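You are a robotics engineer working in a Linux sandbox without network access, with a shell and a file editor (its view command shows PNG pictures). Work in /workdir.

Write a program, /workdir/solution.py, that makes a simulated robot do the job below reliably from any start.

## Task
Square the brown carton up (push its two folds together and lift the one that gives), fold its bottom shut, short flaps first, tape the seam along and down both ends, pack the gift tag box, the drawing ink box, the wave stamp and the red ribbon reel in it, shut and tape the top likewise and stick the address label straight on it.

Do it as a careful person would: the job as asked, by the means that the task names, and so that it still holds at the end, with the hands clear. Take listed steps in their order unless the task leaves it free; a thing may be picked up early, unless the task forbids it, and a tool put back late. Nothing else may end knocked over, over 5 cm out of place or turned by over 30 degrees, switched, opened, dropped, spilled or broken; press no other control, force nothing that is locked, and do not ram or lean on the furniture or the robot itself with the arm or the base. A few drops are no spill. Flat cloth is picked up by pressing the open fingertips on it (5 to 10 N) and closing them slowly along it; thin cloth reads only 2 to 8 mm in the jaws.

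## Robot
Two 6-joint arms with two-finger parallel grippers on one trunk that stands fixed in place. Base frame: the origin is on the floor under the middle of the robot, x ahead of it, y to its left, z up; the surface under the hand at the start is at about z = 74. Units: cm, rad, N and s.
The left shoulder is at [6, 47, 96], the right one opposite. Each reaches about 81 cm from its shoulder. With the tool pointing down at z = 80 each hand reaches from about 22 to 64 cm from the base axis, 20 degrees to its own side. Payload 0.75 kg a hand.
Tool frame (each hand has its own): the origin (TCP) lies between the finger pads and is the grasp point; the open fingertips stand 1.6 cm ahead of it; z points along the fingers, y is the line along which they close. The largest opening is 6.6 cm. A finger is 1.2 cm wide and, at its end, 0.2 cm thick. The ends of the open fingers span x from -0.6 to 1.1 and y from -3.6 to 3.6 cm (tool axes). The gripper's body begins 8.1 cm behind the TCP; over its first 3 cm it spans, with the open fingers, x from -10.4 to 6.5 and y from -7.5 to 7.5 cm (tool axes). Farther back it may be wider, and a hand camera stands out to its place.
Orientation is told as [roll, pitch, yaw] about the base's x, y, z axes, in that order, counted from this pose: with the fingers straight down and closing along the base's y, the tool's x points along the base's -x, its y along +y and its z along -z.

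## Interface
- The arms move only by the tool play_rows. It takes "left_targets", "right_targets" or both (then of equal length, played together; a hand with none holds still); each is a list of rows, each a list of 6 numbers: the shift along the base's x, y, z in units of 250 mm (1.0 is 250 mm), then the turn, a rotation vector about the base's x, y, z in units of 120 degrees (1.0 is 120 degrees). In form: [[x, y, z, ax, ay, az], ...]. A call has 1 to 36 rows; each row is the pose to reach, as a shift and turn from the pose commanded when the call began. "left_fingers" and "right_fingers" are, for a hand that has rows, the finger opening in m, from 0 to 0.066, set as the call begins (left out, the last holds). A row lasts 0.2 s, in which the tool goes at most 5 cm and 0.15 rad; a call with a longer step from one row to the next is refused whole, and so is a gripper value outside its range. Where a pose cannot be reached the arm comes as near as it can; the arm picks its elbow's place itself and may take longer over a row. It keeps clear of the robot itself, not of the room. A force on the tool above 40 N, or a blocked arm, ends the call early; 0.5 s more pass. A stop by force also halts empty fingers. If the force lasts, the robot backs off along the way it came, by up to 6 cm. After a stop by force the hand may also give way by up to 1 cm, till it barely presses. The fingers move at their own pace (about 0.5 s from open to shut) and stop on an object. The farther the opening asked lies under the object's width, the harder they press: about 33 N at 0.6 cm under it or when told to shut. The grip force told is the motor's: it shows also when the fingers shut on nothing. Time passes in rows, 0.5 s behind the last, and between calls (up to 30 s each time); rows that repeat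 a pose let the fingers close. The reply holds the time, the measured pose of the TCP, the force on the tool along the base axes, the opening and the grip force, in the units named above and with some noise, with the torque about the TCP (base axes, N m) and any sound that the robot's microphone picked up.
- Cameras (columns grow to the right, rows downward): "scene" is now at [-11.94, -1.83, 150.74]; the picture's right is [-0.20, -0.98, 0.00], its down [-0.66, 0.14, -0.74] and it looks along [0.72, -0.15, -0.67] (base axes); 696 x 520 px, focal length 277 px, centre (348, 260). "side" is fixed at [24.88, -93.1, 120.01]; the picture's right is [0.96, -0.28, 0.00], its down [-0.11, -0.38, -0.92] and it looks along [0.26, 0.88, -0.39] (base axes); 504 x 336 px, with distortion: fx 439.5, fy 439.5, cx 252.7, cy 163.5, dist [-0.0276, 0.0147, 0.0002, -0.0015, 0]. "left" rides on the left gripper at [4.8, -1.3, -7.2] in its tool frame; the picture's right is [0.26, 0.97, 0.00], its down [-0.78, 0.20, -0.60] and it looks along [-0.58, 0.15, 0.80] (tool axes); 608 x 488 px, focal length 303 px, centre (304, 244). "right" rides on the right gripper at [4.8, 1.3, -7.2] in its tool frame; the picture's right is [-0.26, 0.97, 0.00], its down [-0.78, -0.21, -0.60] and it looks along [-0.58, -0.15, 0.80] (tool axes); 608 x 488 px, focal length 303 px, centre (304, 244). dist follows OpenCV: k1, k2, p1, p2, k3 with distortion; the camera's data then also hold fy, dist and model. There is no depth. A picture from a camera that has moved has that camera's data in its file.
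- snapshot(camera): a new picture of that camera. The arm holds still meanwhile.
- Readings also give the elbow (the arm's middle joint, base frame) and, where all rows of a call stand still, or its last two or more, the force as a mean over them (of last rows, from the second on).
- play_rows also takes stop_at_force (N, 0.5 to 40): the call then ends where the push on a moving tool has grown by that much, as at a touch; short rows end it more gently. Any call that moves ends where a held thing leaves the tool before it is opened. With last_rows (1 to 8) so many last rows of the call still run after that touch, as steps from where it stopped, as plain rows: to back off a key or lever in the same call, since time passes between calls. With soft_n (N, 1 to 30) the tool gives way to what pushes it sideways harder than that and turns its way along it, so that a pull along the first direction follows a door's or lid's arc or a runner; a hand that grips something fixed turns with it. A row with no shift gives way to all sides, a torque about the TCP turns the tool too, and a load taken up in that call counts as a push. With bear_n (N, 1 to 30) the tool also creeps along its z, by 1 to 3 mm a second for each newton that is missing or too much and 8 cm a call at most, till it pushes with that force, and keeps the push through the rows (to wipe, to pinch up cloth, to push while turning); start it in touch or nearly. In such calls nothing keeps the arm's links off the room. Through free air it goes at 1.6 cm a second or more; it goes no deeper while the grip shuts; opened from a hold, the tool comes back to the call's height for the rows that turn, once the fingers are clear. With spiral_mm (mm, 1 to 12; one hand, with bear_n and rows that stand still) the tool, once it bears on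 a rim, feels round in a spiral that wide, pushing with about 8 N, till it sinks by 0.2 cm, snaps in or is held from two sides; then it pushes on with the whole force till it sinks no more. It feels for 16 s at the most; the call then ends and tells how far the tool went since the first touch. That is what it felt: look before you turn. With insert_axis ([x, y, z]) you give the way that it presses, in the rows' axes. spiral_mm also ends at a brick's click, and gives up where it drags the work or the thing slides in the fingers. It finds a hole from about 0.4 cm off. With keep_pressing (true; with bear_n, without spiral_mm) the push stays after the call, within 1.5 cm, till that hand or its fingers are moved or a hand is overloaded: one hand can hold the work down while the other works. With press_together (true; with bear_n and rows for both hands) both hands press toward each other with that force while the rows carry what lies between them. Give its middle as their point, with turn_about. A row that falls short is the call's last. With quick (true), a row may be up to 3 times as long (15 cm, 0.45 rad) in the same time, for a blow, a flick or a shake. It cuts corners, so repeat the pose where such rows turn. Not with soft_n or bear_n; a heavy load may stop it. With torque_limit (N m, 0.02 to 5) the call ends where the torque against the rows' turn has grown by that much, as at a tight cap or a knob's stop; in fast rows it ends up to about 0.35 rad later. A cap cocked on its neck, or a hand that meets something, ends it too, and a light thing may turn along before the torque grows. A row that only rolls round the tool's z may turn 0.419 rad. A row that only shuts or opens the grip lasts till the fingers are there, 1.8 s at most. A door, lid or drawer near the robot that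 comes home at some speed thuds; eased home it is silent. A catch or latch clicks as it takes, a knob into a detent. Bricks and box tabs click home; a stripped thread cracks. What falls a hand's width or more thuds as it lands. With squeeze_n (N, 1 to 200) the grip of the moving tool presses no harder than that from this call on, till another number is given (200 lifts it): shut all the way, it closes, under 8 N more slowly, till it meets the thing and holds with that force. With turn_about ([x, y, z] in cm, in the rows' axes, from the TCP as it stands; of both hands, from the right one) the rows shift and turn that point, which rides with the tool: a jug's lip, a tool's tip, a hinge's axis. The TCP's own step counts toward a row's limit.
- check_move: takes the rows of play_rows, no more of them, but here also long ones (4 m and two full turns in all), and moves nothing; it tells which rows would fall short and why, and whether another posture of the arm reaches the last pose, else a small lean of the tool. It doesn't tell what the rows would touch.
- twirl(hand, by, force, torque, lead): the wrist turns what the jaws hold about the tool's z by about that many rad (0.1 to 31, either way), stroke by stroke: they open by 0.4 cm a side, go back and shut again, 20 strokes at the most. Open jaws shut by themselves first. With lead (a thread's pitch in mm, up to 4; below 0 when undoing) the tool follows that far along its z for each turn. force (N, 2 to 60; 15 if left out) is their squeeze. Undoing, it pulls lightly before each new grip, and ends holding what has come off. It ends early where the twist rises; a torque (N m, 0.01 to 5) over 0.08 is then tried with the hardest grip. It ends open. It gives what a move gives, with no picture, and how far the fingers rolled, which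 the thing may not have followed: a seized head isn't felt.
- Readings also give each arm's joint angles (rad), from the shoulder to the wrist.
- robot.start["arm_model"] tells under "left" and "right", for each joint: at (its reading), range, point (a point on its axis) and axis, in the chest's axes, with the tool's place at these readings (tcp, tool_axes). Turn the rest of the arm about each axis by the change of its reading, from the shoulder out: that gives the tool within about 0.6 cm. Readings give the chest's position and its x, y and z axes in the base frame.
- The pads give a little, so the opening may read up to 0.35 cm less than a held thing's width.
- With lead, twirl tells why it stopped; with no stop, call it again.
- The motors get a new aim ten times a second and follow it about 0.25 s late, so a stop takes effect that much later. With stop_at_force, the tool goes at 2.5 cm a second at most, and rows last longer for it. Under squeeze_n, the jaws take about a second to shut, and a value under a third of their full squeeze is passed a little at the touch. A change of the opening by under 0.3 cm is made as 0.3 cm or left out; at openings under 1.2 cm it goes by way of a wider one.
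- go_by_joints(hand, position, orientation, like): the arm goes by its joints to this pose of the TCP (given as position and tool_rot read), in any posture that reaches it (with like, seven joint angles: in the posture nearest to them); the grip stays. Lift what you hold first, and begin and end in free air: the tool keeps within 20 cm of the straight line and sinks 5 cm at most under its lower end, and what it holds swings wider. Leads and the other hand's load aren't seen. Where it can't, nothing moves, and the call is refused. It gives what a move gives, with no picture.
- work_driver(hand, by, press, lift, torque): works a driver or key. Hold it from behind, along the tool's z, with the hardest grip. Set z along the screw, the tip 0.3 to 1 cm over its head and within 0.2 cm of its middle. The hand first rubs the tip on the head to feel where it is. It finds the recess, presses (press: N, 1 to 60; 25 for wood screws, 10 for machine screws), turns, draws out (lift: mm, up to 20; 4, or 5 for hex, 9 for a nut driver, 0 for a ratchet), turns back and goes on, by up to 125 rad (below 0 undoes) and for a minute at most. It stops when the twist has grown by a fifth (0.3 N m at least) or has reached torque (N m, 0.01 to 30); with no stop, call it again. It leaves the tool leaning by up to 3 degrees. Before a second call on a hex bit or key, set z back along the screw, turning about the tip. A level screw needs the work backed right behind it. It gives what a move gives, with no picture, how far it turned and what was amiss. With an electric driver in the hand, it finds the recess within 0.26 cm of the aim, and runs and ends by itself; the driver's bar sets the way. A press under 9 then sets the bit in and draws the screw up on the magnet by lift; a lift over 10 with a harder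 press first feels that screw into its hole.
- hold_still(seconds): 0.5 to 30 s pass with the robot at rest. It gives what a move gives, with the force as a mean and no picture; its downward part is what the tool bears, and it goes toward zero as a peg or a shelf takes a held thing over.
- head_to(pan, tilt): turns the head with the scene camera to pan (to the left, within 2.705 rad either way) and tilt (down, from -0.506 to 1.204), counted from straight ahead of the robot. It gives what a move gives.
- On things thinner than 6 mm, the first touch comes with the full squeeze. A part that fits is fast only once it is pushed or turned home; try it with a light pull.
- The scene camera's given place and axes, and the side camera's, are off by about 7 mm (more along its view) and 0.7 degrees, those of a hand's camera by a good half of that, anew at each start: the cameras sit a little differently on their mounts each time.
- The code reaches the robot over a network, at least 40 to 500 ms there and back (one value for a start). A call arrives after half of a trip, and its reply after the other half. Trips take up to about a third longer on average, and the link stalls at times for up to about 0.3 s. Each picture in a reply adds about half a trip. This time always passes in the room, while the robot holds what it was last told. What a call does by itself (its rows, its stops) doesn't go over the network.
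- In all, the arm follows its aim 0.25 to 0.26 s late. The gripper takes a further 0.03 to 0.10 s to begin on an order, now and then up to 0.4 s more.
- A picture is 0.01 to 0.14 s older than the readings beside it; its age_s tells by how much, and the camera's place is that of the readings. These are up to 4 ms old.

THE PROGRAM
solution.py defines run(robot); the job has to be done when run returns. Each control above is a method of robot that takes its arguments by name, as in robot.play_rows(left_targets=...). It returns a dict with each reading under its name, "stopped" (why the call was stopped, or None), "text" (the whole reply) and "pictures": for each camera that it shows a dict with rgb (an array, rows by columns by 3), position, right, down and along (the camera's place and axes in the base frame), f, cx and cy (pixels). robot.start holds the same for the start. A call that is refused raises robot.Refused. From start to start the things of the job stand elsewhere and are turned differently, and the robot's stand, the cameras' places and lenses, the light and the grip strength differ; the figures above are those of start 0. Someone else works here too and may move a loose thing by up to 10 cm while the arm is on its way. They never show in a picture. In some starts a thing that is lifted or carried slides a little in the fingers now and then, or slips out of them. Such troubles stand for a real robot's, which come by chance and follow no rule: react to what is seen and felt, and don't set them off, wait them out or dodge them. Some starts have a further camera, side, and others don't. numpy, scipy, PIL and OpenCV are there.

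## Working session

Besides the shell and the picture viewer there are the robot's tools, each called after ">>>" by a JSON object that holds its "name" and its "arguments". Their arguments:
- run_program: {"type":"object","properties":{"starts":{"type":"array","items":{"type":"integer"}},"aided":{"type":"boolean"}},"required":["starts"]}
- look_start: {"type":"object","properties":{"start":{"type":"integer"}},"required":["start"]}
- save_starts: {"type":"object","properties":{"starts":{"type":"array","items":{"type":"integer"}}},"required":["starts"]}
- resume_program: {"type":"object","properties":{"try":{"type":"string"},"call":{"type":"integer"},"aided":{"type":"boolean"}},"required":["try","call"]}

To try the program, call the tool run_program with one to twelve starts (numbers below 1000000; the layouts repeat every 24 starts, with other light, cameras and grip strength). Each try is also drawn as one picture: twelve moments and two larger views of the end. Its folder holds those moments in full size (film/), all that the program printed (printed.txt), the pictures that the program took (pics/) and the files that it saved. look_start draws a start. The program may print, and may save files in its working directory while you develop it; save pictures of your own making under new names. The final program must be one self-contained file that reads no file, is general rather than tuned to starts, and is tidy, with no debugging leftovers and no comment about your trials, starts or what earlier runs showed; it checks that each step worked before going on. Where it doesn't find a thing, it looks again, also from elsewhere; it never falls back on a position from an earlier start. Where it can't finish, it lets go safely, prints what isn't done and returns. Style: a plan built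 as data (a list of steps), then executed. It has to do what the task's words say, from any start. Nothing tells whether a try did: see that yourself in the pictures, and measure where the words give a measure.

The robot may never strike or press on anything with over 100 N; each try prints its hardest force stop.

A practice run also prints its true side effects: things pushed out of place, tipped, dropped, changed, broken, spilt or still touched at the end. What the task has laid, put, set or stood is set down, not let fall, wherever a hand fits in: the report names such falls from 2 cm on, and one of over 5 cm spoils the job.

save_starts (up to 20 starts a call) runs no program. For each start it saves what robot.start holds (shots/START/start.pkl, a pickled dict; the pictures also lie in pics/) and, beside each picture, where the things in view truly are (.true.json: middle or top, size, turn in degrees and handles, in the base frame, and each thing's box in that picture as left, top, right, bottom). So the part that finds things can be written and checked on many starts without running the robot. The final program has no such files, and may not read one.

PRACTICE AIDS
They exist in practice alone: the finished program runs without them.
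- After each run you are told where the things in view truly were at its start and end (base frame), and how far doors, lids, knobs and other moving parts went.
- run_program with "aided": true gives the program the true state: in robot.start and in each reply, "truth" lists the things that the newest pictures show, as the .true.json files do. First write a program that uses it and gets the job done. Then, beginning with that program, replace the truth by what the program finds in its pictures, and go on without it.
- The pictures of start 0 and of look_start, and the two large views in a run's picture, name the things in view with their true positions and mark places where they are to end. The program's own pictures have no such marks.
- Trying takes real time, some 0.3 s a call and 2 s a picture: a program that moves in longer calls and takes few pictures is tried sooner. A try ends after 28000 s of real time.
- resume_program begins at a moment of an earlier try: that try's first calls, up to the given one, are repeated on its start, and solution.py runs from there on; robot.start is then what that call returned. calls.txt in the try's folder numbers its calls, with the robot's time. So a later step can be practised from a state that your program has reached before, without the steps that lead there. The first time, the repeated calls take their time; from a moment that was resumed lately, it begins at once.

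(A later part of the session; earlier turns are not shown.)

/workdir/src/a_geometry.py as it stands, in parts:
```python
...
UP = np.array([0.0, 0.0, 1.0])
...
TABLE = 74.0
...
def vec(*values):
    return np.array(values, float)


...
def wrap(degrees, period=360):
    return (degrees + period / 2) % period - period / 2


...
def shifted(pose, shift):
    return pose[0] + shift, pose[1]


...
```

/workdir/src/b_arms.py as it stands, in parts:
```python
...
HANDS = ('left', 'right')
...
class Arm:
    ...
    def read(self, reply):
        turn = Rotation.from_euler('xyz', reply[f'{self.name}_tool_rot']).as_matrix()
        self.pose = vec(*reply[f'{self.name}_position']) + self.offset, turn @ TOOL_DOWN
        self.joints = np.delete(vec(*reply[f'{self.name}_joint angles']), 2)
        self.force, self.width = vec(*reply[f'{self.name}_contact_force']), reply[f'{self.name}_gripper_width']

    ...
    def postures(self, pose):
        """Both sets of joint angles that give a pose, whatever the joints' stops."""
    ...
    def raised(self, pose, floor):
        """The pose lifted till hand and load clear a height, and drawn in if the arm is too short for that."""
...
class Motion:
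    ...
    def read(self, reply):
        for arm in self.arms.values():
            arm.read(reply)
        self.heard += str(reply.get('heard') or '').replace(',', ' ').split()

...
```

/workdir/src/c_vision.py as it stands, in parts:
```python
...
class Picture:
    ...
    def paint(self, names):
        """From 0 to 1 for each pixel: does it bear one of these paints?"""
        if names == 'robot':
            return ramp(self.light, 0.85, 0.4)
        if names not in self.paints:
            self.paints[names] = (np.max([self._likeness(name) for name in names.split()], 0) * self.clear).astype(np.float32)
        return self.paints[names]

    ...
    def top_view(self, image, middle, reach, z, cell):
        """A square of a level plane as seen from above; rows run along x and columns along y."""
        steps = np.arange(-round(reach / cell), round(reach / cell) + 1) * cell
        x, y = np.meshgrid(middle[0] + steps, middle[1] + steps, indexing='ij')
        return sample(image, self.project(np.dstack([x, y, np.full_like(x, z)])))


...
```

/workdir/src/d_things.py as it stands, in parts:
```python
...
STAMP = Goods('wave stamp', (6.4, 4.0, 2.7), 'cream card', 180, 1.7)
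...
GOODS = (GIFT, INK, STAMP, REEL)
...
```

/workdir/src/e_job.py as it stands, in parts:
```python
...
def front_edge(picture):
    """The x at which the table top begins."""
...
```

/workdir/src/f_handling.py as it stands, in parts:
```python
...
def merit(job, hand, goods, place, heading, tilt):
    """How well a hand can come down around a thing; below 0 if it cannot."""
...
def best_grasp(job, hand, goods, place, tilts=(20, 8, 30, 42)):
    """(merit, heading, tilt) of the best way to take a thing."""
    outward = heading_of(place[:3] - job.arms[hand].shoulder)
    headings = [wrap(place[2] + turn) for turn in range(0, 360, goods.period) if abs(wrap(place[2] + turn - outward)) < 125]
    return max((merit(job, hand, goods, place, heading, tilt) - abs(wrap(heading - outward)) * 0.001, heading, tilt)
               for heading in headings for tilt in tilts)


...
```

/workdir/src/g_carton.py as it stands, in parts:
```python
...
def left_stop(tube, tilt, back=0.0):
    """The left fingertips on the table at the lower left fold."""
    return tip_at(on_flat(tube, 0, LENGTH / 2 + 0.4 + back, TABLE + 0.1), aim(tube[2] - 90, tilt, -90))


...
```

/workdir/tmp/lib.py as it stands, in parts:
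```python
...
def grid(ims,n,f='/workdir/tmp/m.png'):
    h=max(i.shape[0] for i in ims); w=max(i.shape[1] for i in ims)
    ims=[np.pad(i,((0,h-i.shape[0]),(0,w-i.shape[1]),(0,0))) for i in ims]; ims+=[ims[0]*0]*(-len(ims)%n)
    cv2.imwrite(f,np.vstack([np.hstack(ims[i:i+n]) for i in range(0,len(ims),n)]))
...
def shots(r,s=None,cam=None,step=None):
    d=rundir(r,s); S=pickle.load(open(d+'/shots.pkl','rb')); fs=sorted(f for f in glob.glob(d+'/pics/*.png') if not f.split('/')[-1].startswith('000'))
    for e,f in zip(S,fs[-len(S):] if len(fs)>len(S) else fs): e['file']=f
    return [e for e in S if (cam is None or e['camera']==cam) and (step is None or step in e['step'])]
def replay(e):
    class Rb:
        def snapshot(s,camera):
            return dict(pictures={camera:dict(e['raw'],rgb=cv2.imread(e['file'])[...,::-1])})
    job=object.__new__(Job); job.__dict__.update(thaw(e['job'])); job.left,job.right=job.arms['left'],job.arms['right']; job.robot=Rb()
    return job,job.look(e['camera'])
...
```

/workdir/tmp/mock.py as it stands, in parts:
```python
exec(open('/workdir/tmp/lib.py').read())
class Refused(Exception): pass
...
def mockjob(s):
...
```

>>> {"name": "run_program", "arguments": {"starts": [1,10,16], "aided": true}}

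```text
start 1: the program ran to its end; ended at 241 s after 151 calls; force stops 0; side effects: none; picture: runs/067_start1/film.png
truly, at the start (base frame, cm): brown carton middle [50.2, -20.8, 74.2], turned -111.0 degrees; gift tag box middle [40.3, 7.9, 75.5], turned -90.0 degrees; brown carton inside top [46.1, -19.2, 81.3], turned -111.0 degrees; drawing ink box middle [45.8, -5.0, 76.7], turned -5.0 degrees; wave stamp middle [62.5, -5.3, 75.3], turned -18.0 degrees; red ribbon reel middle [49.1, 6.2, 75.2], turned 113.0 degrees; address label middle [62.4, 7.8, 81.5], turned -85.0 degrees; brown carton back bottom flap middle [37.1, -30.7, 75.1], turned to 0.0 degrees (shut 90.0, open 0.0); brown carton front bottom flap middle [42.2, -17.7, 74.2], turned to 0.0 degrees (shut 90.0, open 0.0); brown carton right bottom flap middle [36.3, -33.6, 74.4], turned to -0.0 degrees (shut 90.0, open 0.0); brown carton left bottom flap middle [43.7, -15.0, 74.8], turned to 0.0 degrees (shut 90.0, open 0.0); brown carton back wall middle [45.1, -33.8, 75.1], turned to 178.0 degrees (shut 90.0, open 0.0); brown carton left wall middle [51.3, -18.0, 74.8], turned to 2.0 degrees (shut 90.0, open 0.0); brown carton back top flap middle [53.1, -37.0, 75.1], turned to 0.0 degrees (shut 90.0, open 0.0); brown carton front top flap middle [58.3, -24.0, 74.2], turned to 0.0 degrees (shut 90.0, open 0.0); brown carton left top flap middle [59.0, -21.0, 74.8], turned to 0.0 degrees (shut 90.0, open 0.0)
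truly, at the end (base frame, cm): brown carton middle [43.2, -15.3, 74.2], turned -74.0 degrees; gift tag box middle [47.0, -89.3, 75.5], turned 134.0 degrees; brown carton inside top [38.9, -16.5, 81.3], turned -74.0 degrees; drawing ink box middle [35.0, -89.8, 76.7], turned -147.0 degrees; wave stamp middle [61.3, -8.8, 76.0], turned -18.0 degrees; red ribbon reel middle [34.1, -78.3, 75.2], turned 40.0 degrees; address label middle [62.4, 7.8, 81.5], turned -85.0 degrees; label feeder middle [65.0, 8.0, 77.7], turned -85.0 degrees; blue tape gun middle [48.9, -62.2, 76.9], turned -2.0 degrees; brown carton right bottom flap middle [40.0, -33.9, 74.4], turned to 0.3 degrees (shut 90.0, open 0.0); brown carton left top flap middle [50.3, -10.1, 74.8], turned to 0.0 degrees (shut 90.0, open 0.0); brown carton back bottom flap middle [38.8, -31.1, 75.1], turned to 0.0 degrees (shut 90.0, open 0.0); brown carton left wall middle [42.4, -12.4, 74.8], turned to 2.0 degrees (shut 90.0, open 0.0); brown carton front top flap middle [51.5, -12.9, 74.2], turned to 0.0 degrees (shut 90.0, open 0.0); brown carton left bottom flap middle [34.5, -14.7, 74.8], turned to 0.0 degrees (shut 90.0, open 0.0); brown carton right wall middle [47.9, -31.6, 74.4], turned to 2.0 degrees (shut 90.0, open 0.0)
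truly, parts that move: brown carton back bottom flap turns from 90 (shut) to 0 (open) degrees: 0 at the start, 0 to 0 on the way, 0 at the end; brown carton front bottom flap turns from 90 (shut) to 0 (open) degrees: 0 at the start, 0 to 0.2 on the way, 0.2 at the end; brown carton right bottom flap turns from 90 (shut) to 0 (open) degrees: -0 at the start, -0 to 0.3 on the way, 0.3 at the end; brown carton left bottom flap turns from 90 (shut) to 0 (open) degrees: 0 at the start, 0 to 0 on the way, 0 at the end; brown carton back wall turns from 90 (shut) to 0 (open) degrees: 178 at the start, 178 to 178 on the way, 178 at the end; brown carton left wall turns from 90 (shut) to 0 (open) degrees: 2 at the start, 2 to 2 on the way, 2 at the end; brown carton back top flap turns from 90 (shut) to 0 (open) degrees: 0 at the start, 0 to 0 on the way, 0 at the end; brown carton front top flap turns from 90 (shut) to 0 (open) degrees: 0 at the start, 0 to 0.1 on the way, 0 at the end
234 TROUBLE in move the other goods aside : no hand can get at the wave stamp ['move_aside:1140', 'rake:1090']
238 TROUBLE in move the other goods aside : no hand can get at the wave stamp ['move_aside:1140', 'rake:1090']
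Not done: move the other goods aside
pictures 21 last step: move the other goods aside 151

start 10: the program crashed; ended at 34 s after 21 calls; force stops 0; side effects: none; picture: runs/067_start10/film.png
truly, at the start (base frame, cm): brown carton middle [45.2, -12.2, 74.2], turned -98.0 degrees; gift tag box middle [35.0, 7.8, 75.5], turned 63.0 degrees; brown carton inside top [40.8, -11.6, 81.3], turned -98.0 degrees; drawing ink box middle [44.0, 5.8, 76.7], turned 105.0 degrees; wave stamp middle [52.2, 9.1, 75.3], turned -107.0 degrees; red ribbon reel middle [44.5, 16.5, 75.2], turned 88.0 degrees; address label middle [62.5, 11.3, 81.5], turned -108.0 degrees; brown carton front bottom flap middle [36.6, -11.0, 74.2], turned to 0.0 degrees (shut 90.0, open 0.0); brown carton back bottom flap middle [34.7, -24.9, 75.1], turned to 0.0 degrees (shut 90.0, open 0.0); brown carton left bottom flap middle [37.4, -8.1, 74.8], turned to 0.0 degrees (shut 90.0, open 0.0); brown carton right bottom flap middle [34.7, -27.9, 74.4], turned to -0.0 degrees (shut 90.0, open 0.0); brown carton left wall middle [45.6, -9.2, 74.8], turned to 2.0 degrees (shut 90.0, open 0.0); brown carton back wall middle [43.2, -26.1, 75.1], turned to 178.0 degrees (shut 90.0, open 0.0); brown carton left top flap middle [53.8, -10.4, 74.8], turned to 0.0 degrees (shut 90.0, open 0.0); brown carton front top flap middle [53.7, -13.4, 74.2], turned to 0.0 degrees (shut 90.0, open 0.0); brown carton back top flap middle [51.8, -27.3, 75.1], turned to 0.0 degrees (shut 90.0, open 0.0)
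truly, at the end (base frame, cm): brown carton middle [45.2, -12.2, 74.2], turned -98.0 degrees; gift tag box middle [35.0, 7.8, 75.5], turned 63.0 degrees; brown carton inside top [40.8, -11.6, 81.3], turned -98.0 degrees; drawing ink box middle [44.0, 5.8, 76.7], turned 105.0 degrees; wave stamp middle [52.2, 9.1, 75.3], turned -107.0 degrees; red ribbon reel middle [44.5, 16.5, 75.2], turned 88.0 degrees; address label middle [62.5, 11.3, 81.5], turned -108.0 degrees; blue tape gun middle [52.3, -52.5, 76.9], turned 23.0 degrees; brown carton right top flap middle [51.0, -30.2, 74.4], turned to -0.0 degrees (shut 90.0, open 0.0); brown carton right wall middle [42.8, -29.1, 74.4], turned to 2.0 degrees (shut 90.0, open 0.0); brown carton back top flap middle [51.8, -27.3, 75.1], turned to 0.0 degrees (shut 90.0, open 0.0); brown carton back wall middle [43.2, -26.1, 75.1], turned to 178.0 degrees (shut 90.0, open 0.0); brown carton right bottom flap middle [34.7, -27.9, 74.4], turned to -0.0 degrees (shut 90.0, open 0.0); brown carton back bottom flap middle [34.7, -24.9, 75.1], turned to 0.0 degrees (shut 90.0, open 0.0); carton leaflet middle [80.8, -27.1, 87.3], turned -90.0 degrees; brown carton front top flap middle [53.7, -13.4, 74.2], turned to 0.0 degrees (shut 90.0, open 0.0)
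truly, parts that move: brown carton front bottom flap turns from 90 (shut) to 0 (open) degrees: 0 at the start, 0 to 0 on the way, 0 at the end; brown carton back bottom flap turns from 90 (shut) to 0 (open) degrees: 0 at the start, 0 to 0 on the way, 0 at the end; brown carton left bottom flap turns from 90 (shut) to 0 (open) degrees: 0 at the start, 0 to 0 on the way, 0 at the end; brown carton right bottom flap turns from 90 (shut) to 0 (open) degrees: -0 at the start, -0 to -0 on the way, -0 at the end; brown carton left wall turns from 90 (shut) to 0 (open) degrees: 2 at the start, 2 to 2 on the way, 2 at the end; brown carton back wall turns from 90 (shut) to 0 (open) degrees: 178 at the start, 178 to 178 on the way, 178 at the end; brown carton left top flap turns from 90 (shut) to 0 (open) degrees: 0 at the start, 0 to 0 on the way, 0 at the end; brown carton front top flap turns from 90 (shut) to 0 (open) degrees: 0 at the start, 0 to 0 on the way, 0 at the end
32 TROUBLE in move the tape gun aside : stopped in row 1 (right hand): the held thing left the tool; the commanded pose is now the measured one ['park_gun:1192', 'lay_gun:1183', 'travel:426']
Traceback (most recent call last):
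  File "solution.py", line 1664, in run
    execute(job, [(p[0], wrapped(i, p[0], p[1]), *p[2:]) for i, p in enumerate(PLAN)][first:last])
    ~~~~~~~^^^^^^^^^^^^^^^^^^^^^^^^^^^^^^^^^^^^^^^^^^^^^^^^^^^^^^^^^^^^^^^^^^^^^^^^^^^^^^^^^^^^^^^
  File "solution.py", line 1565, in execute
    act(job, *arguments)
    ~~~^^^^^^^^^^^^^^^^^
  File "solution.py", line 1657, in go
    try: act(job, *a)
         ~~~^^^^^^^^^
  File "solution.py", line 1191, in park_gun
    take_gun(job)
    ~~~~~~~~^^^^^
  File "solution.py", line 1157, in take_gun
    pose = gun_grip(planned)
  File "solution.py", line 1150, in gun_grip
    return at_height(place, GUN_MIDDLE) + yawed(place[2]) @ GUN_GRIP[0], yawed(place[2]) @ GUN_GRIP[1]
           ~~~~~~~~~^^^^^^^^^^^^^^^^^^^
  File "solution.py", line 62, in at_height
    return vec(point[0], point[1], z)
               ~~~~~^^^
TypeError: 'NoneType' object is not subscriptable

start 16: the program ran to its end; ended at 376 s after 301 calls; force stops 0; side effects: none; picture: runs/067_start16/film.png
truly, at the start (base frame, cm): brown carton middle [44.0, -8.9, 74.2], turned -96.0 degrees; gift tag box middle [31.6, 12.9, 75.5], turned 161.0 degrees; brown carton inside top [39.6, -8.4, 81.3], turned -96.0 degrees; drawing ink box middle [32.4, 22.5, 76.7], turned 101.0 degrees; wave stamp middle [42.7, 10.4, 75.3], turned 177.0 degrees; red ribbon reel middle [43.6, 17.3, 75.2], turned -77.0 degrees; address label middle [53.5, 11.9, 81.5], turned -104.0 degrees; brown carton left bottom flap middle [36.1, -5.0, 74.8], turned to 0.0 degrees (shut 90.0, open 0.0); brown carton front bottom flap middle [35.4, -7.9, 74.2], turned to 0.0 degrees (shut 90.0, open 0.0); brown carton back bottom flap middle [33.9, -21.8, 75.1], turned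 to 0.0 degrees (shut 90.0, open 0.0); brown carton left wall middle [44.3, -5.9, 74.8], turned to 2.0 degrees (shut 90.0, open 0.0); brown carton back wall middle [42.5, -22.8, 75.1], turned to 178.0 degrees (shut 90.0, open 0.0); brown carton left top flap middle [52.5, -6.8, 74.8], turned to 0.0 degrees (shut 90.0, open 0.0); brown carton front top flap middle [52.6, -9.8, 74.2], turned to 0.0 degrees (shut 90.0, open 0.0); brown carton back top flap middle [51.1, -23.7, 75.1], turned to 0.0 degrees (shut 90.0, open 0.0); label feeder middle [56.1, 11.3, 77.7], turned -104.0 degrees
truly, at the end (base frame, cm): brown carton middle [43.4, -15.0, 74.2], turned -72.0 degrees; gift tag box middle [42.4, -76.4, 75.5], turned -40.0 degrees; brown carton inside top [39.2, -16.4, 81.3], turned -72.0 degrees; drawing ink box middle [30.0, -76.6, 76.7], turned -51.0 degrees; wave stamp middle [41.9, -87.7, 75.3], turned -49.0 degrees; red ribbon reel middle [29.9, -88.5, 75.2], turned 162.0 degrees; address label middle [53.5, 11.9, 81.5], turned -104.0 degrees; blue tape gun middle [44.8, -61.2, 76.9], turned 0.0 degrees; brown carton right bottom flap middle [40.9, -33.7, 74.4], turned to 0.2 degrees (shut 90.0, open 0.0); brown carton back bottom flap middle [39.6, -31.0, 75.0], turned to 0.1 degrees (shut 90.0, open 0.0); brown carton back wall middle [47.8, -28.3, 75.1], turned to 178.0 degrees (shut 90.0, open 0.0); label feeder middle [56.1, 11.3, 77.7], turned -104.0 degrees; brown carton back top flap middle [56.0, -25.6, 75.1], turned to 0.0 degrees (shut 90.0, open 0.0); brown carton front bottom flap middle [35.2, -17.7, 74.2], turned to 0.2 degrees (shut 90.0, open 0.0)
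truly, parts that move: brown carton left bottom flap turns from 90 (shut) to 0 (open) degrees: 0 at the start, 0 to 0 on the way, 0 at the end; brown carton front bottom flap turns from 90 (shut) to 0 (open) degrees: 0 at the start, 0 to 0.2 on the way, 0.2 at the end; brown carton back bottom flap turns from 90 (shut) to 0 (open) degrees: 0 at the start, 0 to 0.1 on the way, 0.1 at the end; brown carton left wall turns from 90 (shut) to 0 (open) degrees: 2 at the start, 2 to 2 on the way, 2 at the end; brown carton back wall turns from 90 (shut) to 0 (open) degrees: 178 at the start, 178 to 178 on the way, 178 at the end; brown carton left top flap turns from 90 (shut) to 0 (open) degrees: 0 at the start, 0 to 0 on the way, 0 at the end; brown carton front top flap turns from 90 (shut) to 0 (open) degrees: 0 at the start, 0 to 0 on the way, 0 at the end; brown carton back top flap turns from 90 (shut) to 0 (open) degrees: 0 at the start, 0 to 0 on the way, 0 at the end
370 TROUBLE in square the carton up : the left hand cannot reach [37. -3. 77.] ['square_carton:1345', 'lift_fold:1281', 'travel:417']
373 TROUBLE in square the carton up : the left hand cannot reach [37. -3. 77.] ['square_carton:1345', 'lift_fold:1281', 'travel:417']
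Not done: square the carton up
pictures 37 last step: square the carton up 301
```

```bash
cd /workdir; for s in 1 10 16; do echo == $s; cut -c1-190 runs/067_start$s/log.txt; done
```

```text
== 1
13 offsets [0.9 0.8 0.] [1.9 -0.4 0.] mounts [0. -0. 0.] [0.2 -0. -0.3]
13 #9 sight the cameras
13 distance [-1.4 0.3 1.6] 1.0
13 #11 find the things
20 gun [46. -59.5 11.3] [47.2 -59.1 12.5] ([[46.5, -59.6, 76.9]], 11.0)
35 #23 move the tape gun aside
43 drawing ink box right 85 20 moved [1.9 -1.1] 0 z -0.6
46 drawing ink box right 85 20 moved [1.7 -0.9] 1 z -0.5
53 width 4.1
74 gift tag box right 91 30 moved [1.5 -1.8] 1 z -0.0
77 gift tag box right 91 30 moved [1.5 -1.3] -1 z -0.6
84 width 5.1
105 red ribbon reel right 60 42 moved [1.4 -0.5] 0 z -0.2
110 red ribbon reel right 60 42 moved [1.5 0.2] 0 z -0.5
117 width 5.0
131 #82 move the near goods aside
135 flat [48.8 -20.5 -20.7 2. 74.]
135 TRUE c [47.7 -27.3 74.6] ex -111.4 ez [0.93, -0.36, 0.01] th 2 
145 felt right 0.9 -0.23
153 flat [43.6 -17.7 -25.2 2. 74.]
153 TRUE c [42.1 -24.3 74.6] ex -116.1 ez [0.9, -0.44, 0.01] th 2 
162 felt left 0.5 0.40 right 0.9 -0.43
172 flat [41.8 -15. 16.5 2. 74.]
172 TRUE c [45.2 -22. 74.6] ex -73.8 ez [0.96, 0.28, 0.01] th 2 
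172 #111 lay the flat carton out
172 rake wave stamp right [61. -4.8 163.9 74.] [48. 2.7 163.9 74.]
183 felt right 0.9 -0.11
197 wave stamp left -16 30 moved [14.4 -8.8] -5 z 0.1
197 rake wave stamp right [62.3 -6.1 159.2 74.] [62.3 -21.1 159.2 74.]
210 felt right 0.9 -0.09
220 lost wave stamp 13
228 lost wave stamp 13
234 TROUBLE in move the other goods aside : no hand can get at the wave stamp ['move_aside:1140', 'rake:1090']
238 TROUBLE in move the other goods aside : no hand can get at the wave stamp ['move_aside:1140', 'rake:1090']
== 10
14 offsets [0.2 0.6 0.] [0.6 1.5 0.] mounts [0.4 -0.2 -0.3] [0.2 -0. -0.5]
14 #9 sight the cameras
14 distance [0.5 -0.1 -0.5] 0.9
14 #11 find the things
22 gun [45.6 -55.4 15.8] [44.5 -55.7 13.3] ([[44.4, -55.2, 76.9]], 16.0)
32 STOP stopped in row 1 (right hand): the held thing left the tool; the commanded pose 
32 TROUBLE in move the tape gun aside : stopped in row 1 (right hand): the held thing left the tool; the commanded pose is now the measured one ['park_gun:1192', 'lay_gun:1183', 'travel:426'
== 16
13 offsets [3.7 1.1 0.] [4.2 0.4 0.] mounts [-0.1 -0.1 0.3] [-0.4 -0.2 0.4]
13 #9 sight the cameras
13 distance [-1.9 0.4 2.2] 1.0
13 #11 find the things
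20 gun [41.3 -50.9 20.4] [41.8 -51. 18.1] ([[42.4, -50.6, 76.9]], 20.0)
36 #25 move the tape gun aside
36 #25 move the near goods aside
43 flat [42.2 -8.9 -5.4 2. 74.]
43 TRUE c [43.3 -15.8 74.6] ex -96.2 ez [0.99, -0.11, 0.0] th 2 
51 felt right 0.5 0.20
60 flat [42.1 -15.9 -6.4 2. 74.]
60 TRUE c [43.1 -22.6 74.6] ex -97.1 ez [0.99, -0.12, 0.0] th 2 
69 felt left 0.9 0.11 right 0.9 -0.52
78 flat [41.6 -15.1 18.8 2. 74.]
78 TRUE c [45.6 -21.7 74.6] ex -71.7 ez [0.95, 0.31, 0.0] th 2 
78 #53 lay the flat carton out
80 red ribbon reel left -60 20 moved [1.4 0.1] 0 z -0.5
83 red ribbon reel left -60 20 moved [1.6 -0.4] 0 z -0.7
88 width 5.1
105 red ribbon reel right 59 20 moved [0.6 2.1] 0 z -0.3
108 red ribbon reel right 59 20 moved [0.1 1.9] 0 z -0.4
115 red ribbon reel right 59 20 moved [0.5 0.2] 0 z -0.4
120 red ribbon reel right 59 20 moved [0.1 -0.] 0 z -0.5
129 width 5.1
148 wave stamp left 1 20 moved [2.2 -0.6] -5 z -0.3
151 wave stamp left -5 20 moved [1.8 -0.4] 0 z -0.4
159 width 3.9
176 wave stamp right 119 20 moved [0.5 1.4] -1 z -1.1
180 wave stamp right 117 20 moved [-0.2 1.2] 0 z -0.7
188 width 3.9
208 drawing ink box left 20 20 moved [3.3 -0.1] -11 z -0.3
213 drawing ink box left 10 20 moved [2.6 0.] 0 z -0.4
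223 width 4.2
240 drawing ink box right 29 20 moved [0.5 1.7] -1 z -0.2
245 drawing ink box right 28 20 moved [0.1 1.5] 0 z -0.4
252 drawing ink box right 28 20 moved [0.3 0.2] 0 z -0.3
256 drawing ink box right 28 20 moved [0. -0.] 0 z -0.4
262 drawing ink box right 28 20 moved [0.3 0.2] 0 z -0.3
265 drawing ink box right 28 20 moved [-0. 0.] 0 z -0.4
273 drawing ink box right 28 20 moved [0.3 0.2] 0 z -0.3
277 drawing ink box right 28 20 moved [-0. -0.] 0 z -0.4
283 drawing ink box right 28 20 moved [0.3 0.2] 0 z -0.3
285 drawing ink box right 28 20 moved [0. 0.] 0 z -0.4
294 width 4.2
312 gift tag box left -20 20 moved [1.8 -0.6] -2 z -0.3
315 gift tag box left -21 20 moved [1.5 -0.5] 0 z -0.4
323 width 5.1
339 gift tag box right 119 20 moved [0.7 0.8] -1 z -0.8
343 gift tag box right 118 20 moved [0.1 0.9] 0 z -0.7
351 width 5.1
366 #293 move the other goods aside
370 tube [41.6 -15.1 18.8 1.7 74.] 1.0 0.9 1.0
370 TRUE c [45.6 -21.7 74.7] ex -71.7 ez [0.95, 0.31, 0.0] th 2 
370 TROUBLE in square the carton up : the left hand cannot reach [37. -3. 77.] ['square_carton:1345', 'lift_fold:1281', 'travel:417']
373 tube [41.6 -15.1 18.7 1.9 74.] 1.0 0.9 1.0
373 TRUE c [45.6 -21.7 74.7] ex -71.7 ez [0.95, 0.31, 0.0] th 2 
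373 TROUBLE in square the carton up : the left hand cannot reach [37. -3. 77.] ['square_carton:1345', 'lift_fold:1281', 'travel:417']
```

View /workdir/runs/067_start1/film.png

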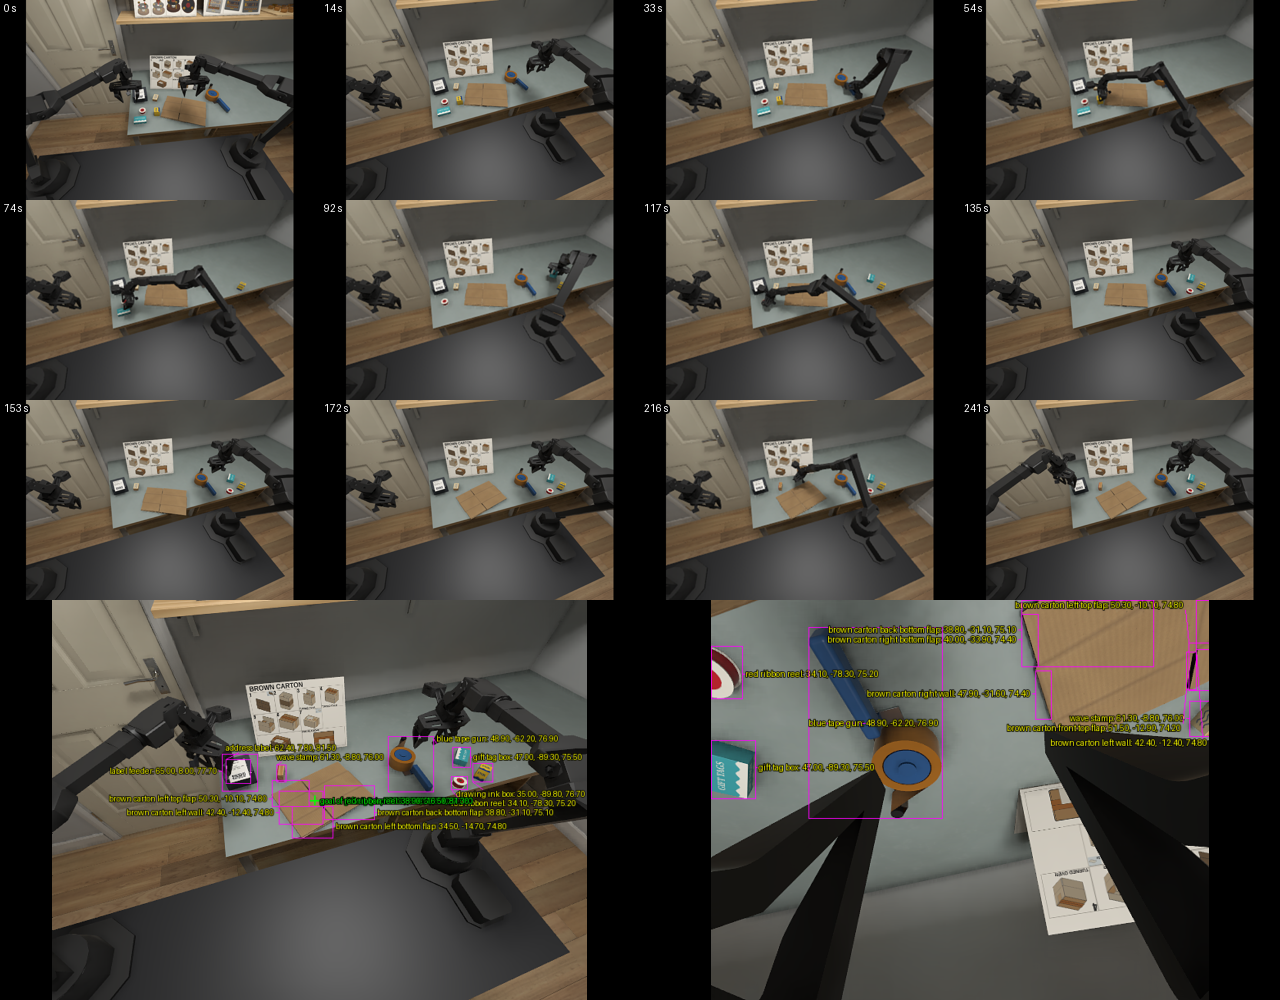

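```bash
cd /workdir && cut -c1-260 runs/067_start10/calls.txt | tail -12; echo; sed -n 175,200p runs/067_start16/calls.txt | cut -c1-260; ls runs/067_start10 runs/067_start10/film
```

```text
10 15.7 s snapshot
11 16.1 s snapshot
12 22.2 s play_rows
13 22.4 s snapshot
14 24.0 s play_rows
15 25.5 s play_rows
16 27.5 s play_rows
17 29.2 s play_rows
18 30.1 s play_rows
19 31.6 s play_rows
20 33.1 s play_rows
21 34.0 s play_rows

175 232.8 s play_rows
176 233.6 s play_rows
177 235.8 s play_rows
178 240.0 s play_rows
179 240.1 s snapshot
180 241.8 s play_rows
181 242.8 s play_rows
182 243.8 s play_rows
183 244.8 s play_rows
184 244.9 s snapshot
185 245.8 s play_rows
186 246.8 s play_rows
187 247.8 s play_rows
188 248.8 s play_rows
189 249.7 s play_rows
190 250.4 s play_rows
191 251.3 s play_rows
192 252.3 s play_rows
193 252.4 s snapshot
194 254.1 s play_rows
195 255.1 s play_rows
196 256.1 s play_rows
197 256.2 s snapshot
198 257.2 s play_rows
199 258.2 s play_rows
200 259.2 s play_rows
runs/067_start10:
calls.txt
film
film.png
log.txt
pics
printed.txt
shots.pkl
solution.py
steps.pkl

runs/067_start10/film:
00_0s.png
01_9s.png
02_10s.png
03_10s.png
04_15s.png
05_16s.png
06_16s.png
07_22s.png
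08_27s.png
09_27s.png
10_33s.png
11_34s.png
```

View /workdir/runs/067_start10/film.png

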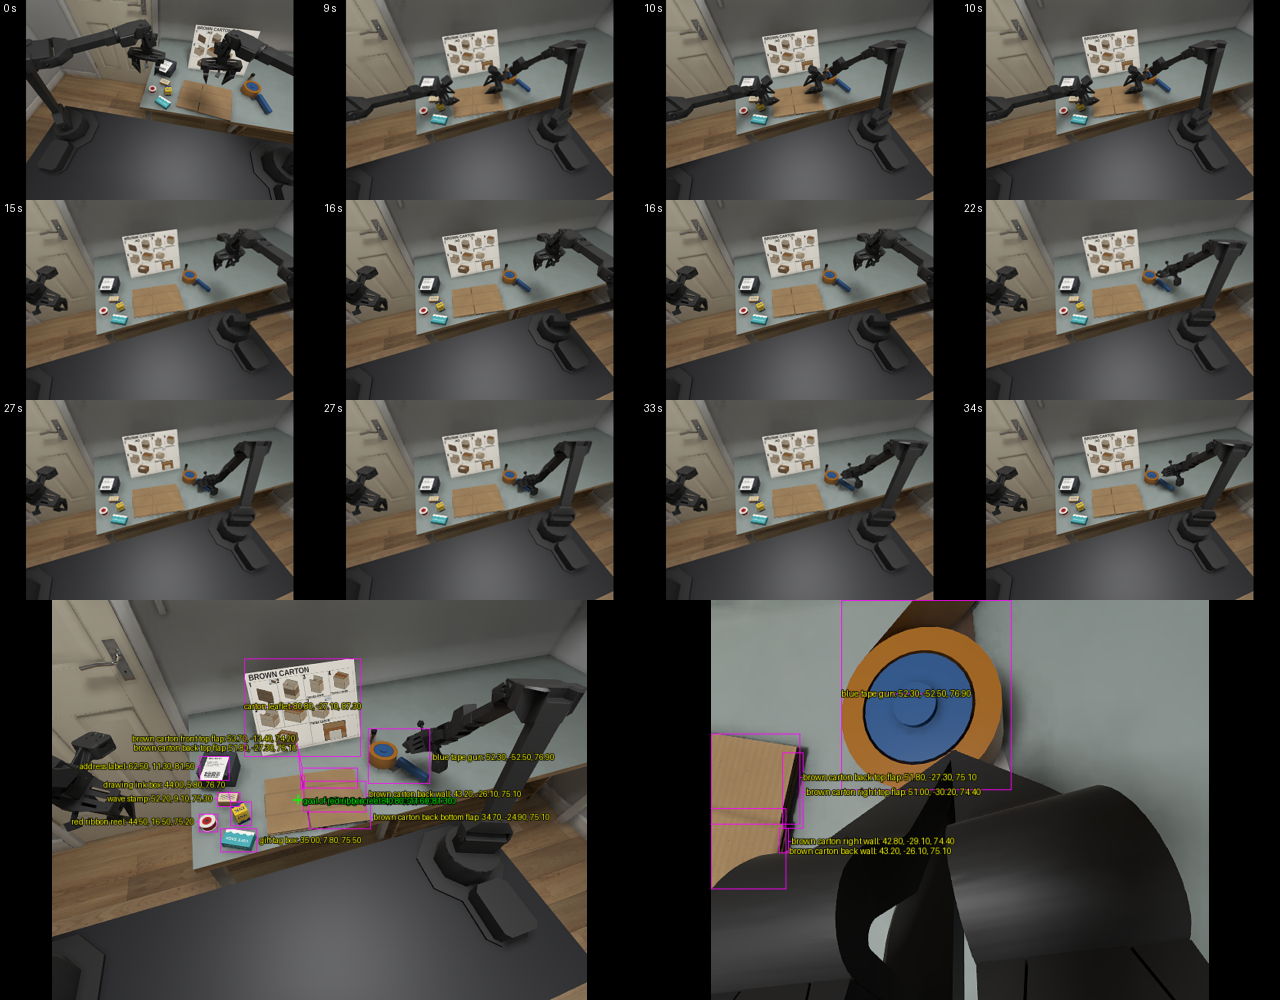

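```bash
cd /workdir && cat > tmp/t1.py <<'E'
exec(open('/workdir/tmp/lib.py').read())
e=shots(67,16)[-1]; job,pic=replay(e)
tube=job.tube; a=job.left; print(a.offset,job.right.offset,tube,job.edge)
way=[shifted(left_stop(tube,31,1.7),UP*2),left_stop(tube,31),left_stop(tube,43)]
for p in [a.raised(way[0],83)]+way: print(p[0],a.postures(p))
E
python3 tmp/t1.py; cat > tmp/t2.py <<'E'
exec(open('/workdir/tmp/mock.py').read())
import os
for s in sorted(int(x) for x in os.listdir('/workdir/shots')):
    if s>23: continue
    job,m=mockjob(s); job.tube=None; job.gun=None
    o=[]
    for g in GOODS:
        keep=dict(job.places); job.places={g:keep[g]}
        w=max(best_grasp(job,h,g,keep[g])[0] for h in HANDS); job.places=keep
        if w<.5: o.append((g.name[:4],np.round(keep[g][:3]).tolist(),round(w,1)))
    print(s,job.edge,np.round(job.label[:3]),o)
E
python3 tmp/t2.py
```

```text
[-0.25  0.36  0.  ] [ 0.25 -0.36  0.  ] [ 41.57 -15.11  18.8    1.71  74.  ] 23.25
[37.41 -2.88 86.23] [array([0.96, 0.63, 1.4 , 0.26, 0.6 , 1.11]), array([ 0.96,  0.63,  1.4 , -2.89, -0.6 , -2.03])]
[37.41 -2.88 77.47] [array([0.96, 0.79, 1.43, 0.36, 0.42, 1.  ]), array([ 0.96,  0.79,  1.43, -2.78, -0.42, -2.15])]
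[37.95 -4.48 75.47] [array([0.97, 0.88, 1.33, 0.34, 0.43, 1.02]), array([ 0.97,  0.88,  1.33, -2.8 , -0.43, -2.12])]
[37.87 -4.23 75.27] [array([0.95, 0.85, 1.51, 1.33, 0.2 , 0.03]), array([ 0.95,  0.85,  1.51, -1.81, -0.2 , -3.11])]
0 30.5 [64.  6.  1.] []
1 30.5 [62.  8.  5.] [('wave', [62.0, -5.0, -18.0], np.float64(-9.0))]
2 30.5 [59.  3.  7.] []
3 31.5 [64. 14.  5.] []
4 30.5 [64. 10.  3.] []
5 34.5 [66.  9.  0.] []
6 29.25 [ 64.  11. -16.] []
7 28.75 [60.  9.  0.] []
8 30.0 [60. 14.  0.] []
9 29.0 [60.  9.  0.] [('wave', [50.0, 2.0, 99.0], np.float64(-0.7))]
10 30.25 [ 62.  11. -18.] [('wave', [52.0, 9.0, -107.0], np.float64(-1.8))]
11 30.25 [60.  9.  0.] []
12 30.25 [60. 10.  6.] [('wave', [52.0, 5.0, -90.0], np.float64(-2.1))]
13 30.0 [60.  9.  0.] []
14 35 [ 65.   8. -12.] []
15 30.0 [60.  9.  0.] []
16 27.75 [ 54.  12. -14.] []
17 34.75 [66. 14.  0.] []
18 30.0 [60.  9.  0.] []
19 34.25 [67. 16. 13.] [('wave', [56.0, 10.0, 41.0], np.float64(-9.0))]
20 29.25 [60.  9.  0.] []
21 34.75 [69. 14.  4.] []
22 28.5 [ 61.  12. -26.] []
23 34.0 [66.  9.  0.] [('wave', [55.0, 2.0, -175.0], np.float64(-9.0))]
```

```bash
cd /workdir && cat > tmp/t2.py <<'E'
exec(open('/workdir/tmp/mock.py').read())
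for s in (1,9,10,12,19,23):
    job,m=mockjob(s); job.tube=None; job.gun=None; g=STAMP; p=job.places[g]; job.places={g:p}
    print(s,p,job.label)
    for h in HANDS:
        L=sorted([(round(merit(job,h,g,p,p[2]+t+sk,tilt),2),round(wrap(p[2]+t)),sk,tilt) for t in (0,180) for sk in (0,-12,12,-20,20,-28,28) for tilt in (8,20,30,42,48)],reverse=True)
        print('  ',h,[l for l in L if l[0]>0][:60:4])
E
python3 tmp/t2.py | sed 's/np.float64//g'; cat > tmp/t1.py <<'E'
exec(open('/workdir/tmp/lib.py').read())
ims=[]
for s in (16,1,10):
    e=shots(67,s,'scene')[2]; job,pic=replay(e); print(front_edge(pic))
    im=pic.top_view(pic.rgb,vec(50,-25),45,TABLE,.25)[::-1,::-1,::-1].astype(np.uint8).copy(); t=(pic.top_view(pic.paint('table'),vec(50,-25),45,TABLE,.25)[::-1,::-1]*255).astype(np.uint8)
    ims+=[im,np.dstack([t]*3)]
grid(ims[::2]+ims[1::2],3)
E
python3 tmp/t1.py
```

```text
1 [ 62.5  -5.3 -18.   74. ] [62.4  7.8  5.  81.5]
   left []
   right [((0.3), -18, 28, 48)]
9 [50.5  2.  99.  74. ] [60.5  9.   0.  81.5]
   left [((1.11), -81, 28, 30), ((0.46), -81, 20, 30)]
   right [((1.13), 99, -28, 42), ((1.08), 99, -20, 30), ((1.02), 99, -12, 30)]
10 [  52.2    9.1 -107.    74. ] [ 62.5  11.3 -18.   81.5]
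   left []
   right []
12 [ 51.7   4.8 -90.   74. ] [60.3 10.1  6.  81.5]
   left []
   right [((0.45), 90, -28, 42)]
19 [56.  10.3 41.  74. ] [66.8 16.  13.  81.5]
   left [((1.16), 41, -28, 30), ((1.09), 41, -28, 48), ((1.02), 41, -20, 48)]
   right []
23 [  55.1    1.5 -175.    74. ] [65.5  9.   0.  81.5]
   left [((1.12), 5, -28, 42), ((1.07), 5, -20, 48)]
   right [((1.06), 5, 28, 42), ((0.99), 5, 12, 48)]
23.25
28.75
30.5
```

View /workdir/tmp/m.png

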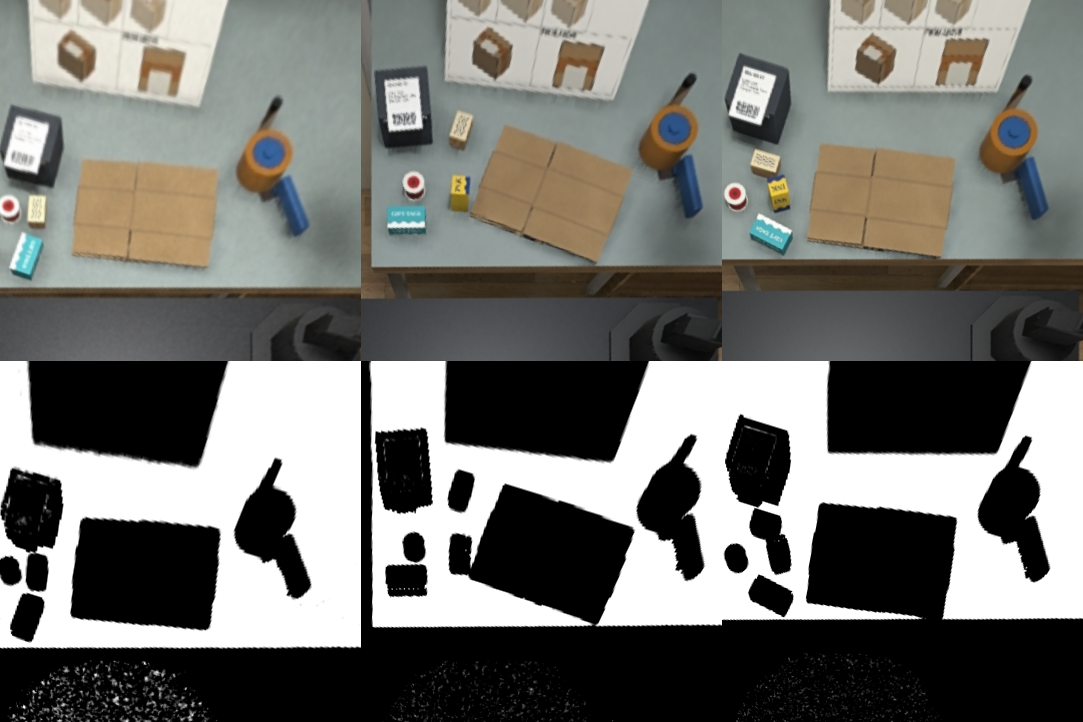

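```bash
cd /workdir && for r in 054 055 056 057 058 059 060 061 062; do echo "=========== $r"; sed -n '/^def run/,$p' runs/${r}_start3/solution.py | cut -c1-220 | head -40 | grep -v "g=Rig" | grep -v "^def run"; done | head -150
```

```text
=========== 054
    c,K,th=carton(g,say='start')
    g.jmove(left=(V(35,22,104),aim(0,10)))
    az=azof(-K[:,0]); d=hd(az+90)
    for tag,R,off,zl in (('along',aim(az+90,0),0,79),('across',aim(az,0),0,81),('tilt20',aim(az+90,20),2.6,76.5),('tilt28',aim(az+90,28),3.6,76.5)):
        c,K,th=carton(g)
        p=V(c[0],c[1],0)+d*off
        transit(g,zs=94,right=(p+Z*90,R),fingers={'right':4.5}); g.settle('right')
        for z in np.arange(86,zl-.1,-1.):
            g.move(right=(p+Z*z,R),v=4,hold=1)
            if g.p['right'][2]-z>.9: break
            if z<82 and 'tilt' in tag: carton(g,say=f'{tag} {r2(g.p["right"]-c)}')
        g.say(tag,('right',)); carton(g,say=tag); g.snap('side')
        g.move(right=(p+Z*95,R))
=========== 055
    c,K,th=carton(g,say='start')
    sg=1;hz=4.68
    n=-K[:,0]*sg; H=c-n*10.17+Z*hz
    R=aim(azof(K[:,0])+90,8)
    at=lambda w,z: tip(H+n*(w/2-.2-max(0,w-4.5))+Z*z+hd(azof(K[:,0])+90)*1.2,R)
    g.move(left=(g.des['left'][0]+V(0,12,8),None))
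    transit(g,zs=H[2]+9,right=at(5.5,6),fingers={'right':5.5})
    for z,T in ((-.3,1),(-.3,10),(-.3,30),(-1.3,2),(-1.3,30),(-2.2,2),(-2.2,30)):
        g.move(right=at(4.5,z),v=6,fingers={'right':4.5}); g.read(robot.hold_still(seconds=T)); flaps(g,f'in {z} {T}')
        g.move(right=at(4.5,4),v=8,hold=3); flaps(g,'   out')
    g.read(robot.hold_still(seconds=30)); flaps(g,'later')
=========== 056
    c,K,th=carton(g,say='start')
    az=azof(-K[:,0]); d=hd(az+90); e=hd(az)
    R=aim(az-90,0); P=c+d*7.175+Z*10.2-e*3
    R=aim(az,0)@Ry(rd(-30))
    print(R[:,2])
    transit(g,left=(P+Z*5,R),fingers={'left':3}); g.settle('left'); g.move(left=(P,R),v=6); g.grip('left',0); carton(g,say='pinched')
    n=e; H=c-n*10.17+Z*4.68-d*2
    R=aim(az,0)@Rx(rd(20))@Rz(rd(0)); R=aim(az+90,20,90)
    transit(g,zs=H[2]+9,right=arc(H,n,R,0,5,2.5),fingers={'right':0})
    g.move(right=[arc(H,n,R,a,4) for a in (0,20,40,60,80,92)],v=5); flaps(g,'90','top'); carton(g,say='')
    up=tip(H+n*3+Z*5,R)
    g.move(right=up,hold=2); flaps(g,'out','top')
    for z,r,T in ((.2,3.5,10),(.2,3.5,30),(-1.3,3.3,2),(-1.3,3.3,30),(-2.2,2.8,2),(-2.2,2.8,30)):
        g.move(right=[tip(H+n*3.3+Z*2,R),tip(H+n*r+Z*z,R)],v=6); g.read(robot.hold_still(seconds=T)); flaps(g,f'in {z} {T}','top')
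        g.move(right=up,v=8,hold=3); flaps(g,'   out','top')
    g.read(robot.hold_still(seconds=30)); flaps(g,'later','top'); g.snap('side')
=========== 057
    c,K,th=carton(g,say='start')
    swing(g,c,K,1,(44,-13),-70-azof(-K[:,0]))
    c,K,th=carton(g,say='swung')
    pairfold(g,c,K[:,0],10.17,4.68,F=2)
    c,K,th=carton(g,say='folded')
    sg=-1;hz=4.68
    n=-K[:,0]*sg; H=c-n*10.17+Z*hz
    R=aim(azof(-K[:,0])+90,8)
    at=lambda w,z: tip(H+n*(w/2-.2-max(0,w-4.5))+Z*z+hd(azof(-K[:,0])+90)*1.2,R)
    g.move(left=(g.des['left'][0]+V(0,12,8),None))
    transit(g,zs=H[2]+9,right=at(5.5,6),fingers={'right':5.5})
    for z,T in ((.2,1),(.2,10),(.2,30),(-1.,2),(-1.,30),(-2.,2),(-2.,30)):
        g.move(right=at(4.5,z),v=6,fingers={'right':4.5}); g.read(robot.hold_still(seconds=T)); flaps(g,f'in {z} {T}','top')
        g.move(right=at(4.5,4),v=8,hold=3); flaps(g,'   out','top')
    g.read(robot.hold_still(seconds=30)); flaps(g,'later','top'); carton(g,say='')
=========== 058
    c,K,th=carton(g,say='start')
    swing(g,c,K,1,(45,-27),-10-azof(-K[:,0]))
    g.jmove(right=(V(38,-40,106),aim(0,10)))
    for n,a,b,rho,dz in (('gift tag box',3.2,3,15,0),('wave stamp',-3.2,3,-15,1),('drawing ink box',-.3,3.2,0,2),('red ribbon reel',0,-3.2,0,2)):
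        pick(g,'left',n,depth=1.8); place(g,'left',n,(41,0),-40 if 'ink' in n or 'reel' in n else -80,depth=1.8)
        transit(g,zs=95,left=(V(35,22,104),aim(0,10)))
        pick(g,'right',n); pack(g,n,a,b,rho,dz)
    g.snap('right')
=========== 059
    c,K,th=carton(g,say='start')
    spread(g,c,-K[:,1])
    transit(g,zs=95,left=(V(35,22,104),aim(0,10)))
    for tilt,rho,a,b in ((22,0,0,2.8),(22,25,4.5,2.8),(22,-25,-4.5,2.8),(22,0,0,-2.8)):
        c,K,th=carton(g); e=K[:,0]*np.sign(K[0,0]); d=np.cross(Z,e)*np.sign(b)
        R=rv(np.cross(-Z,e)*rd(rho))@aim(azof(d),tilt)
        p=V(c[0],c[1],0)+e*a+d*abs(b)
        transit(g,zs=94,right=(p+Z*92,R),fingers={'right':5}); g.settle('right'); g.move(right=(p+Z*82,R),v=8); g.settle('right')
        g.move(right=(p+Z*77.2,R),v=4,hold=1); g.say(f'{tilt} {rho}',('right',)); carton(g,say=''); g.snap('side')
        g.move(right=(p+Z*95,R))
=========== 060
    L=V(64.1,14.3,81.5); az=5; e=hd(az)
    R=aim(az,70,-90); p=L-e*4.6
    transit(g,zs=80,right=(V(38,-35,104),aim(20,10)))
    transit(g,zs=80,left=(p-e*6+Z*1,R),fingers={'left':3}); g.settle('left')
    lab(g,'before',('left','scene','side'))
    g.move(left=(p,R),v=5); g.settle('left'); lab(g,'at')
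    g.grip('left',0); lab(g,'shut')
    g.shift('left',-e*3,v=4); lab(g,'pull')
    g.shift('left',-e*4+Z*1,v=4); lab(g,'pull',('left','side'))
    g.shift('left',-e*4+Z*5,v=4); lab(g,'pull',('left','side'))
    g.shift('left',Z*10,v=8); lab(g,'up',('left','side','scene'))
=========== 061
    L=V(64.1,14.3,81.5); az=5; e=hd(az)
    R=aim(az,70,-90); p=L-e*5.9+Z*.3
    transit(g,zs=80,right=(V(38,-35,104),aim(20,10)))
    transit(g,zs=80,left=(p-e*6+Z*1,R),fingers={'left':3}); g.settle('left')
    g.move(left=(p,R),v=5); g.settle('left')
    g.grip('left',0); lab(g,'shut')
    g.shift('left',-e*3,v=4); lab(g,'pull')
    g.shift('left',-e*4+Z*1,v=4); lab(g,'pull',('left','side'))
    g.shift('left',-e*4+Z*5,v=4); lab(g,'pull',('left','side'))
    g.shift('left',Z*10,v=8); lab(g,'up',('left','side','scene'))
=========== 062
    c,K,th=carton(g,say='')
    p,R=g.mem['gunhome']; g.mem['gun']=1
    transit(g,zs=96,right=(p+Z*6,R)); g.move(right=(p+Z*.8,R),v=5,push={'right':0*Z}); g.grip('right',5); g.mem['gun']=0; g.move(right=(p-R[:,2]*8+Z*2,R))
    transit(g,zs=96,right=(V(38,-35,104),aim(20,10)))
    L=V(64.1,14.3,81.5); az=5; e=hd(az)
    R=aim(az,70,-90); p=L-e*5.9+Z*.2
    transit(g,zs=80,left=(p-e*6+Z*1,R),fingers={'left':3}); g.settle('left')
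    g.move(left=(p,R),v=5); g.settle('left')
    g.grip('left',0)
    g.move(left=[(p-e*3,R),(p-e*7+Z,R),(p-e*11+Z*6,R),(p-e*11+Z*20,R)],v=6); lab(g,'up')
    e=K[:,0]*np.sign(K[0,0]); d=np.cross(Z,e); az=azof(e); top=c+Z*5.25
    R=aim(az,70,-90); t=top+d*2.5-e*4.3
    at=lambda z,s=0: tip(t+Z*z+e*s,R)
    g.move(left=at(10,1.5)); g.settle('left'); lab(g,'over',('side','scene'))
    for z,s in ((6,1.5),(4.5,1),(3,.5),(1.5,.1),(.6,0)):
        g.move(left=at(z,s),v=4,hold=1); lab(g,f'z{z}')
    Rr=aim(azof(d)-20,40); q=top+d*2.5+e*2
    transit(g,zs=95,right=tip(q+Z*3,Rr),fingers={'right':0}); g.settle('right'); g.move(right=tip(q,Rr),v=4,push={'right':-Z*6},hold=3); lab(g,'pressed',('side','scene','right'))
    g.grip('left',1.2); lab(g,'open'); 
    g.move(left=at(1,-2),v=3); lab(g,'out2'); g.move(left=at(1.5,-6),v=4); lab(g,'out6',('side','scene','right'))
    g.move(right=tip(q-e*7,Rr),v=4); lab(g,'wiped',('side','right'))
    g.move(right=tip(q-e*7+Z*8,Rr),push={'right':0*Z}); lab(g,'end',('side','scene','right'))
```

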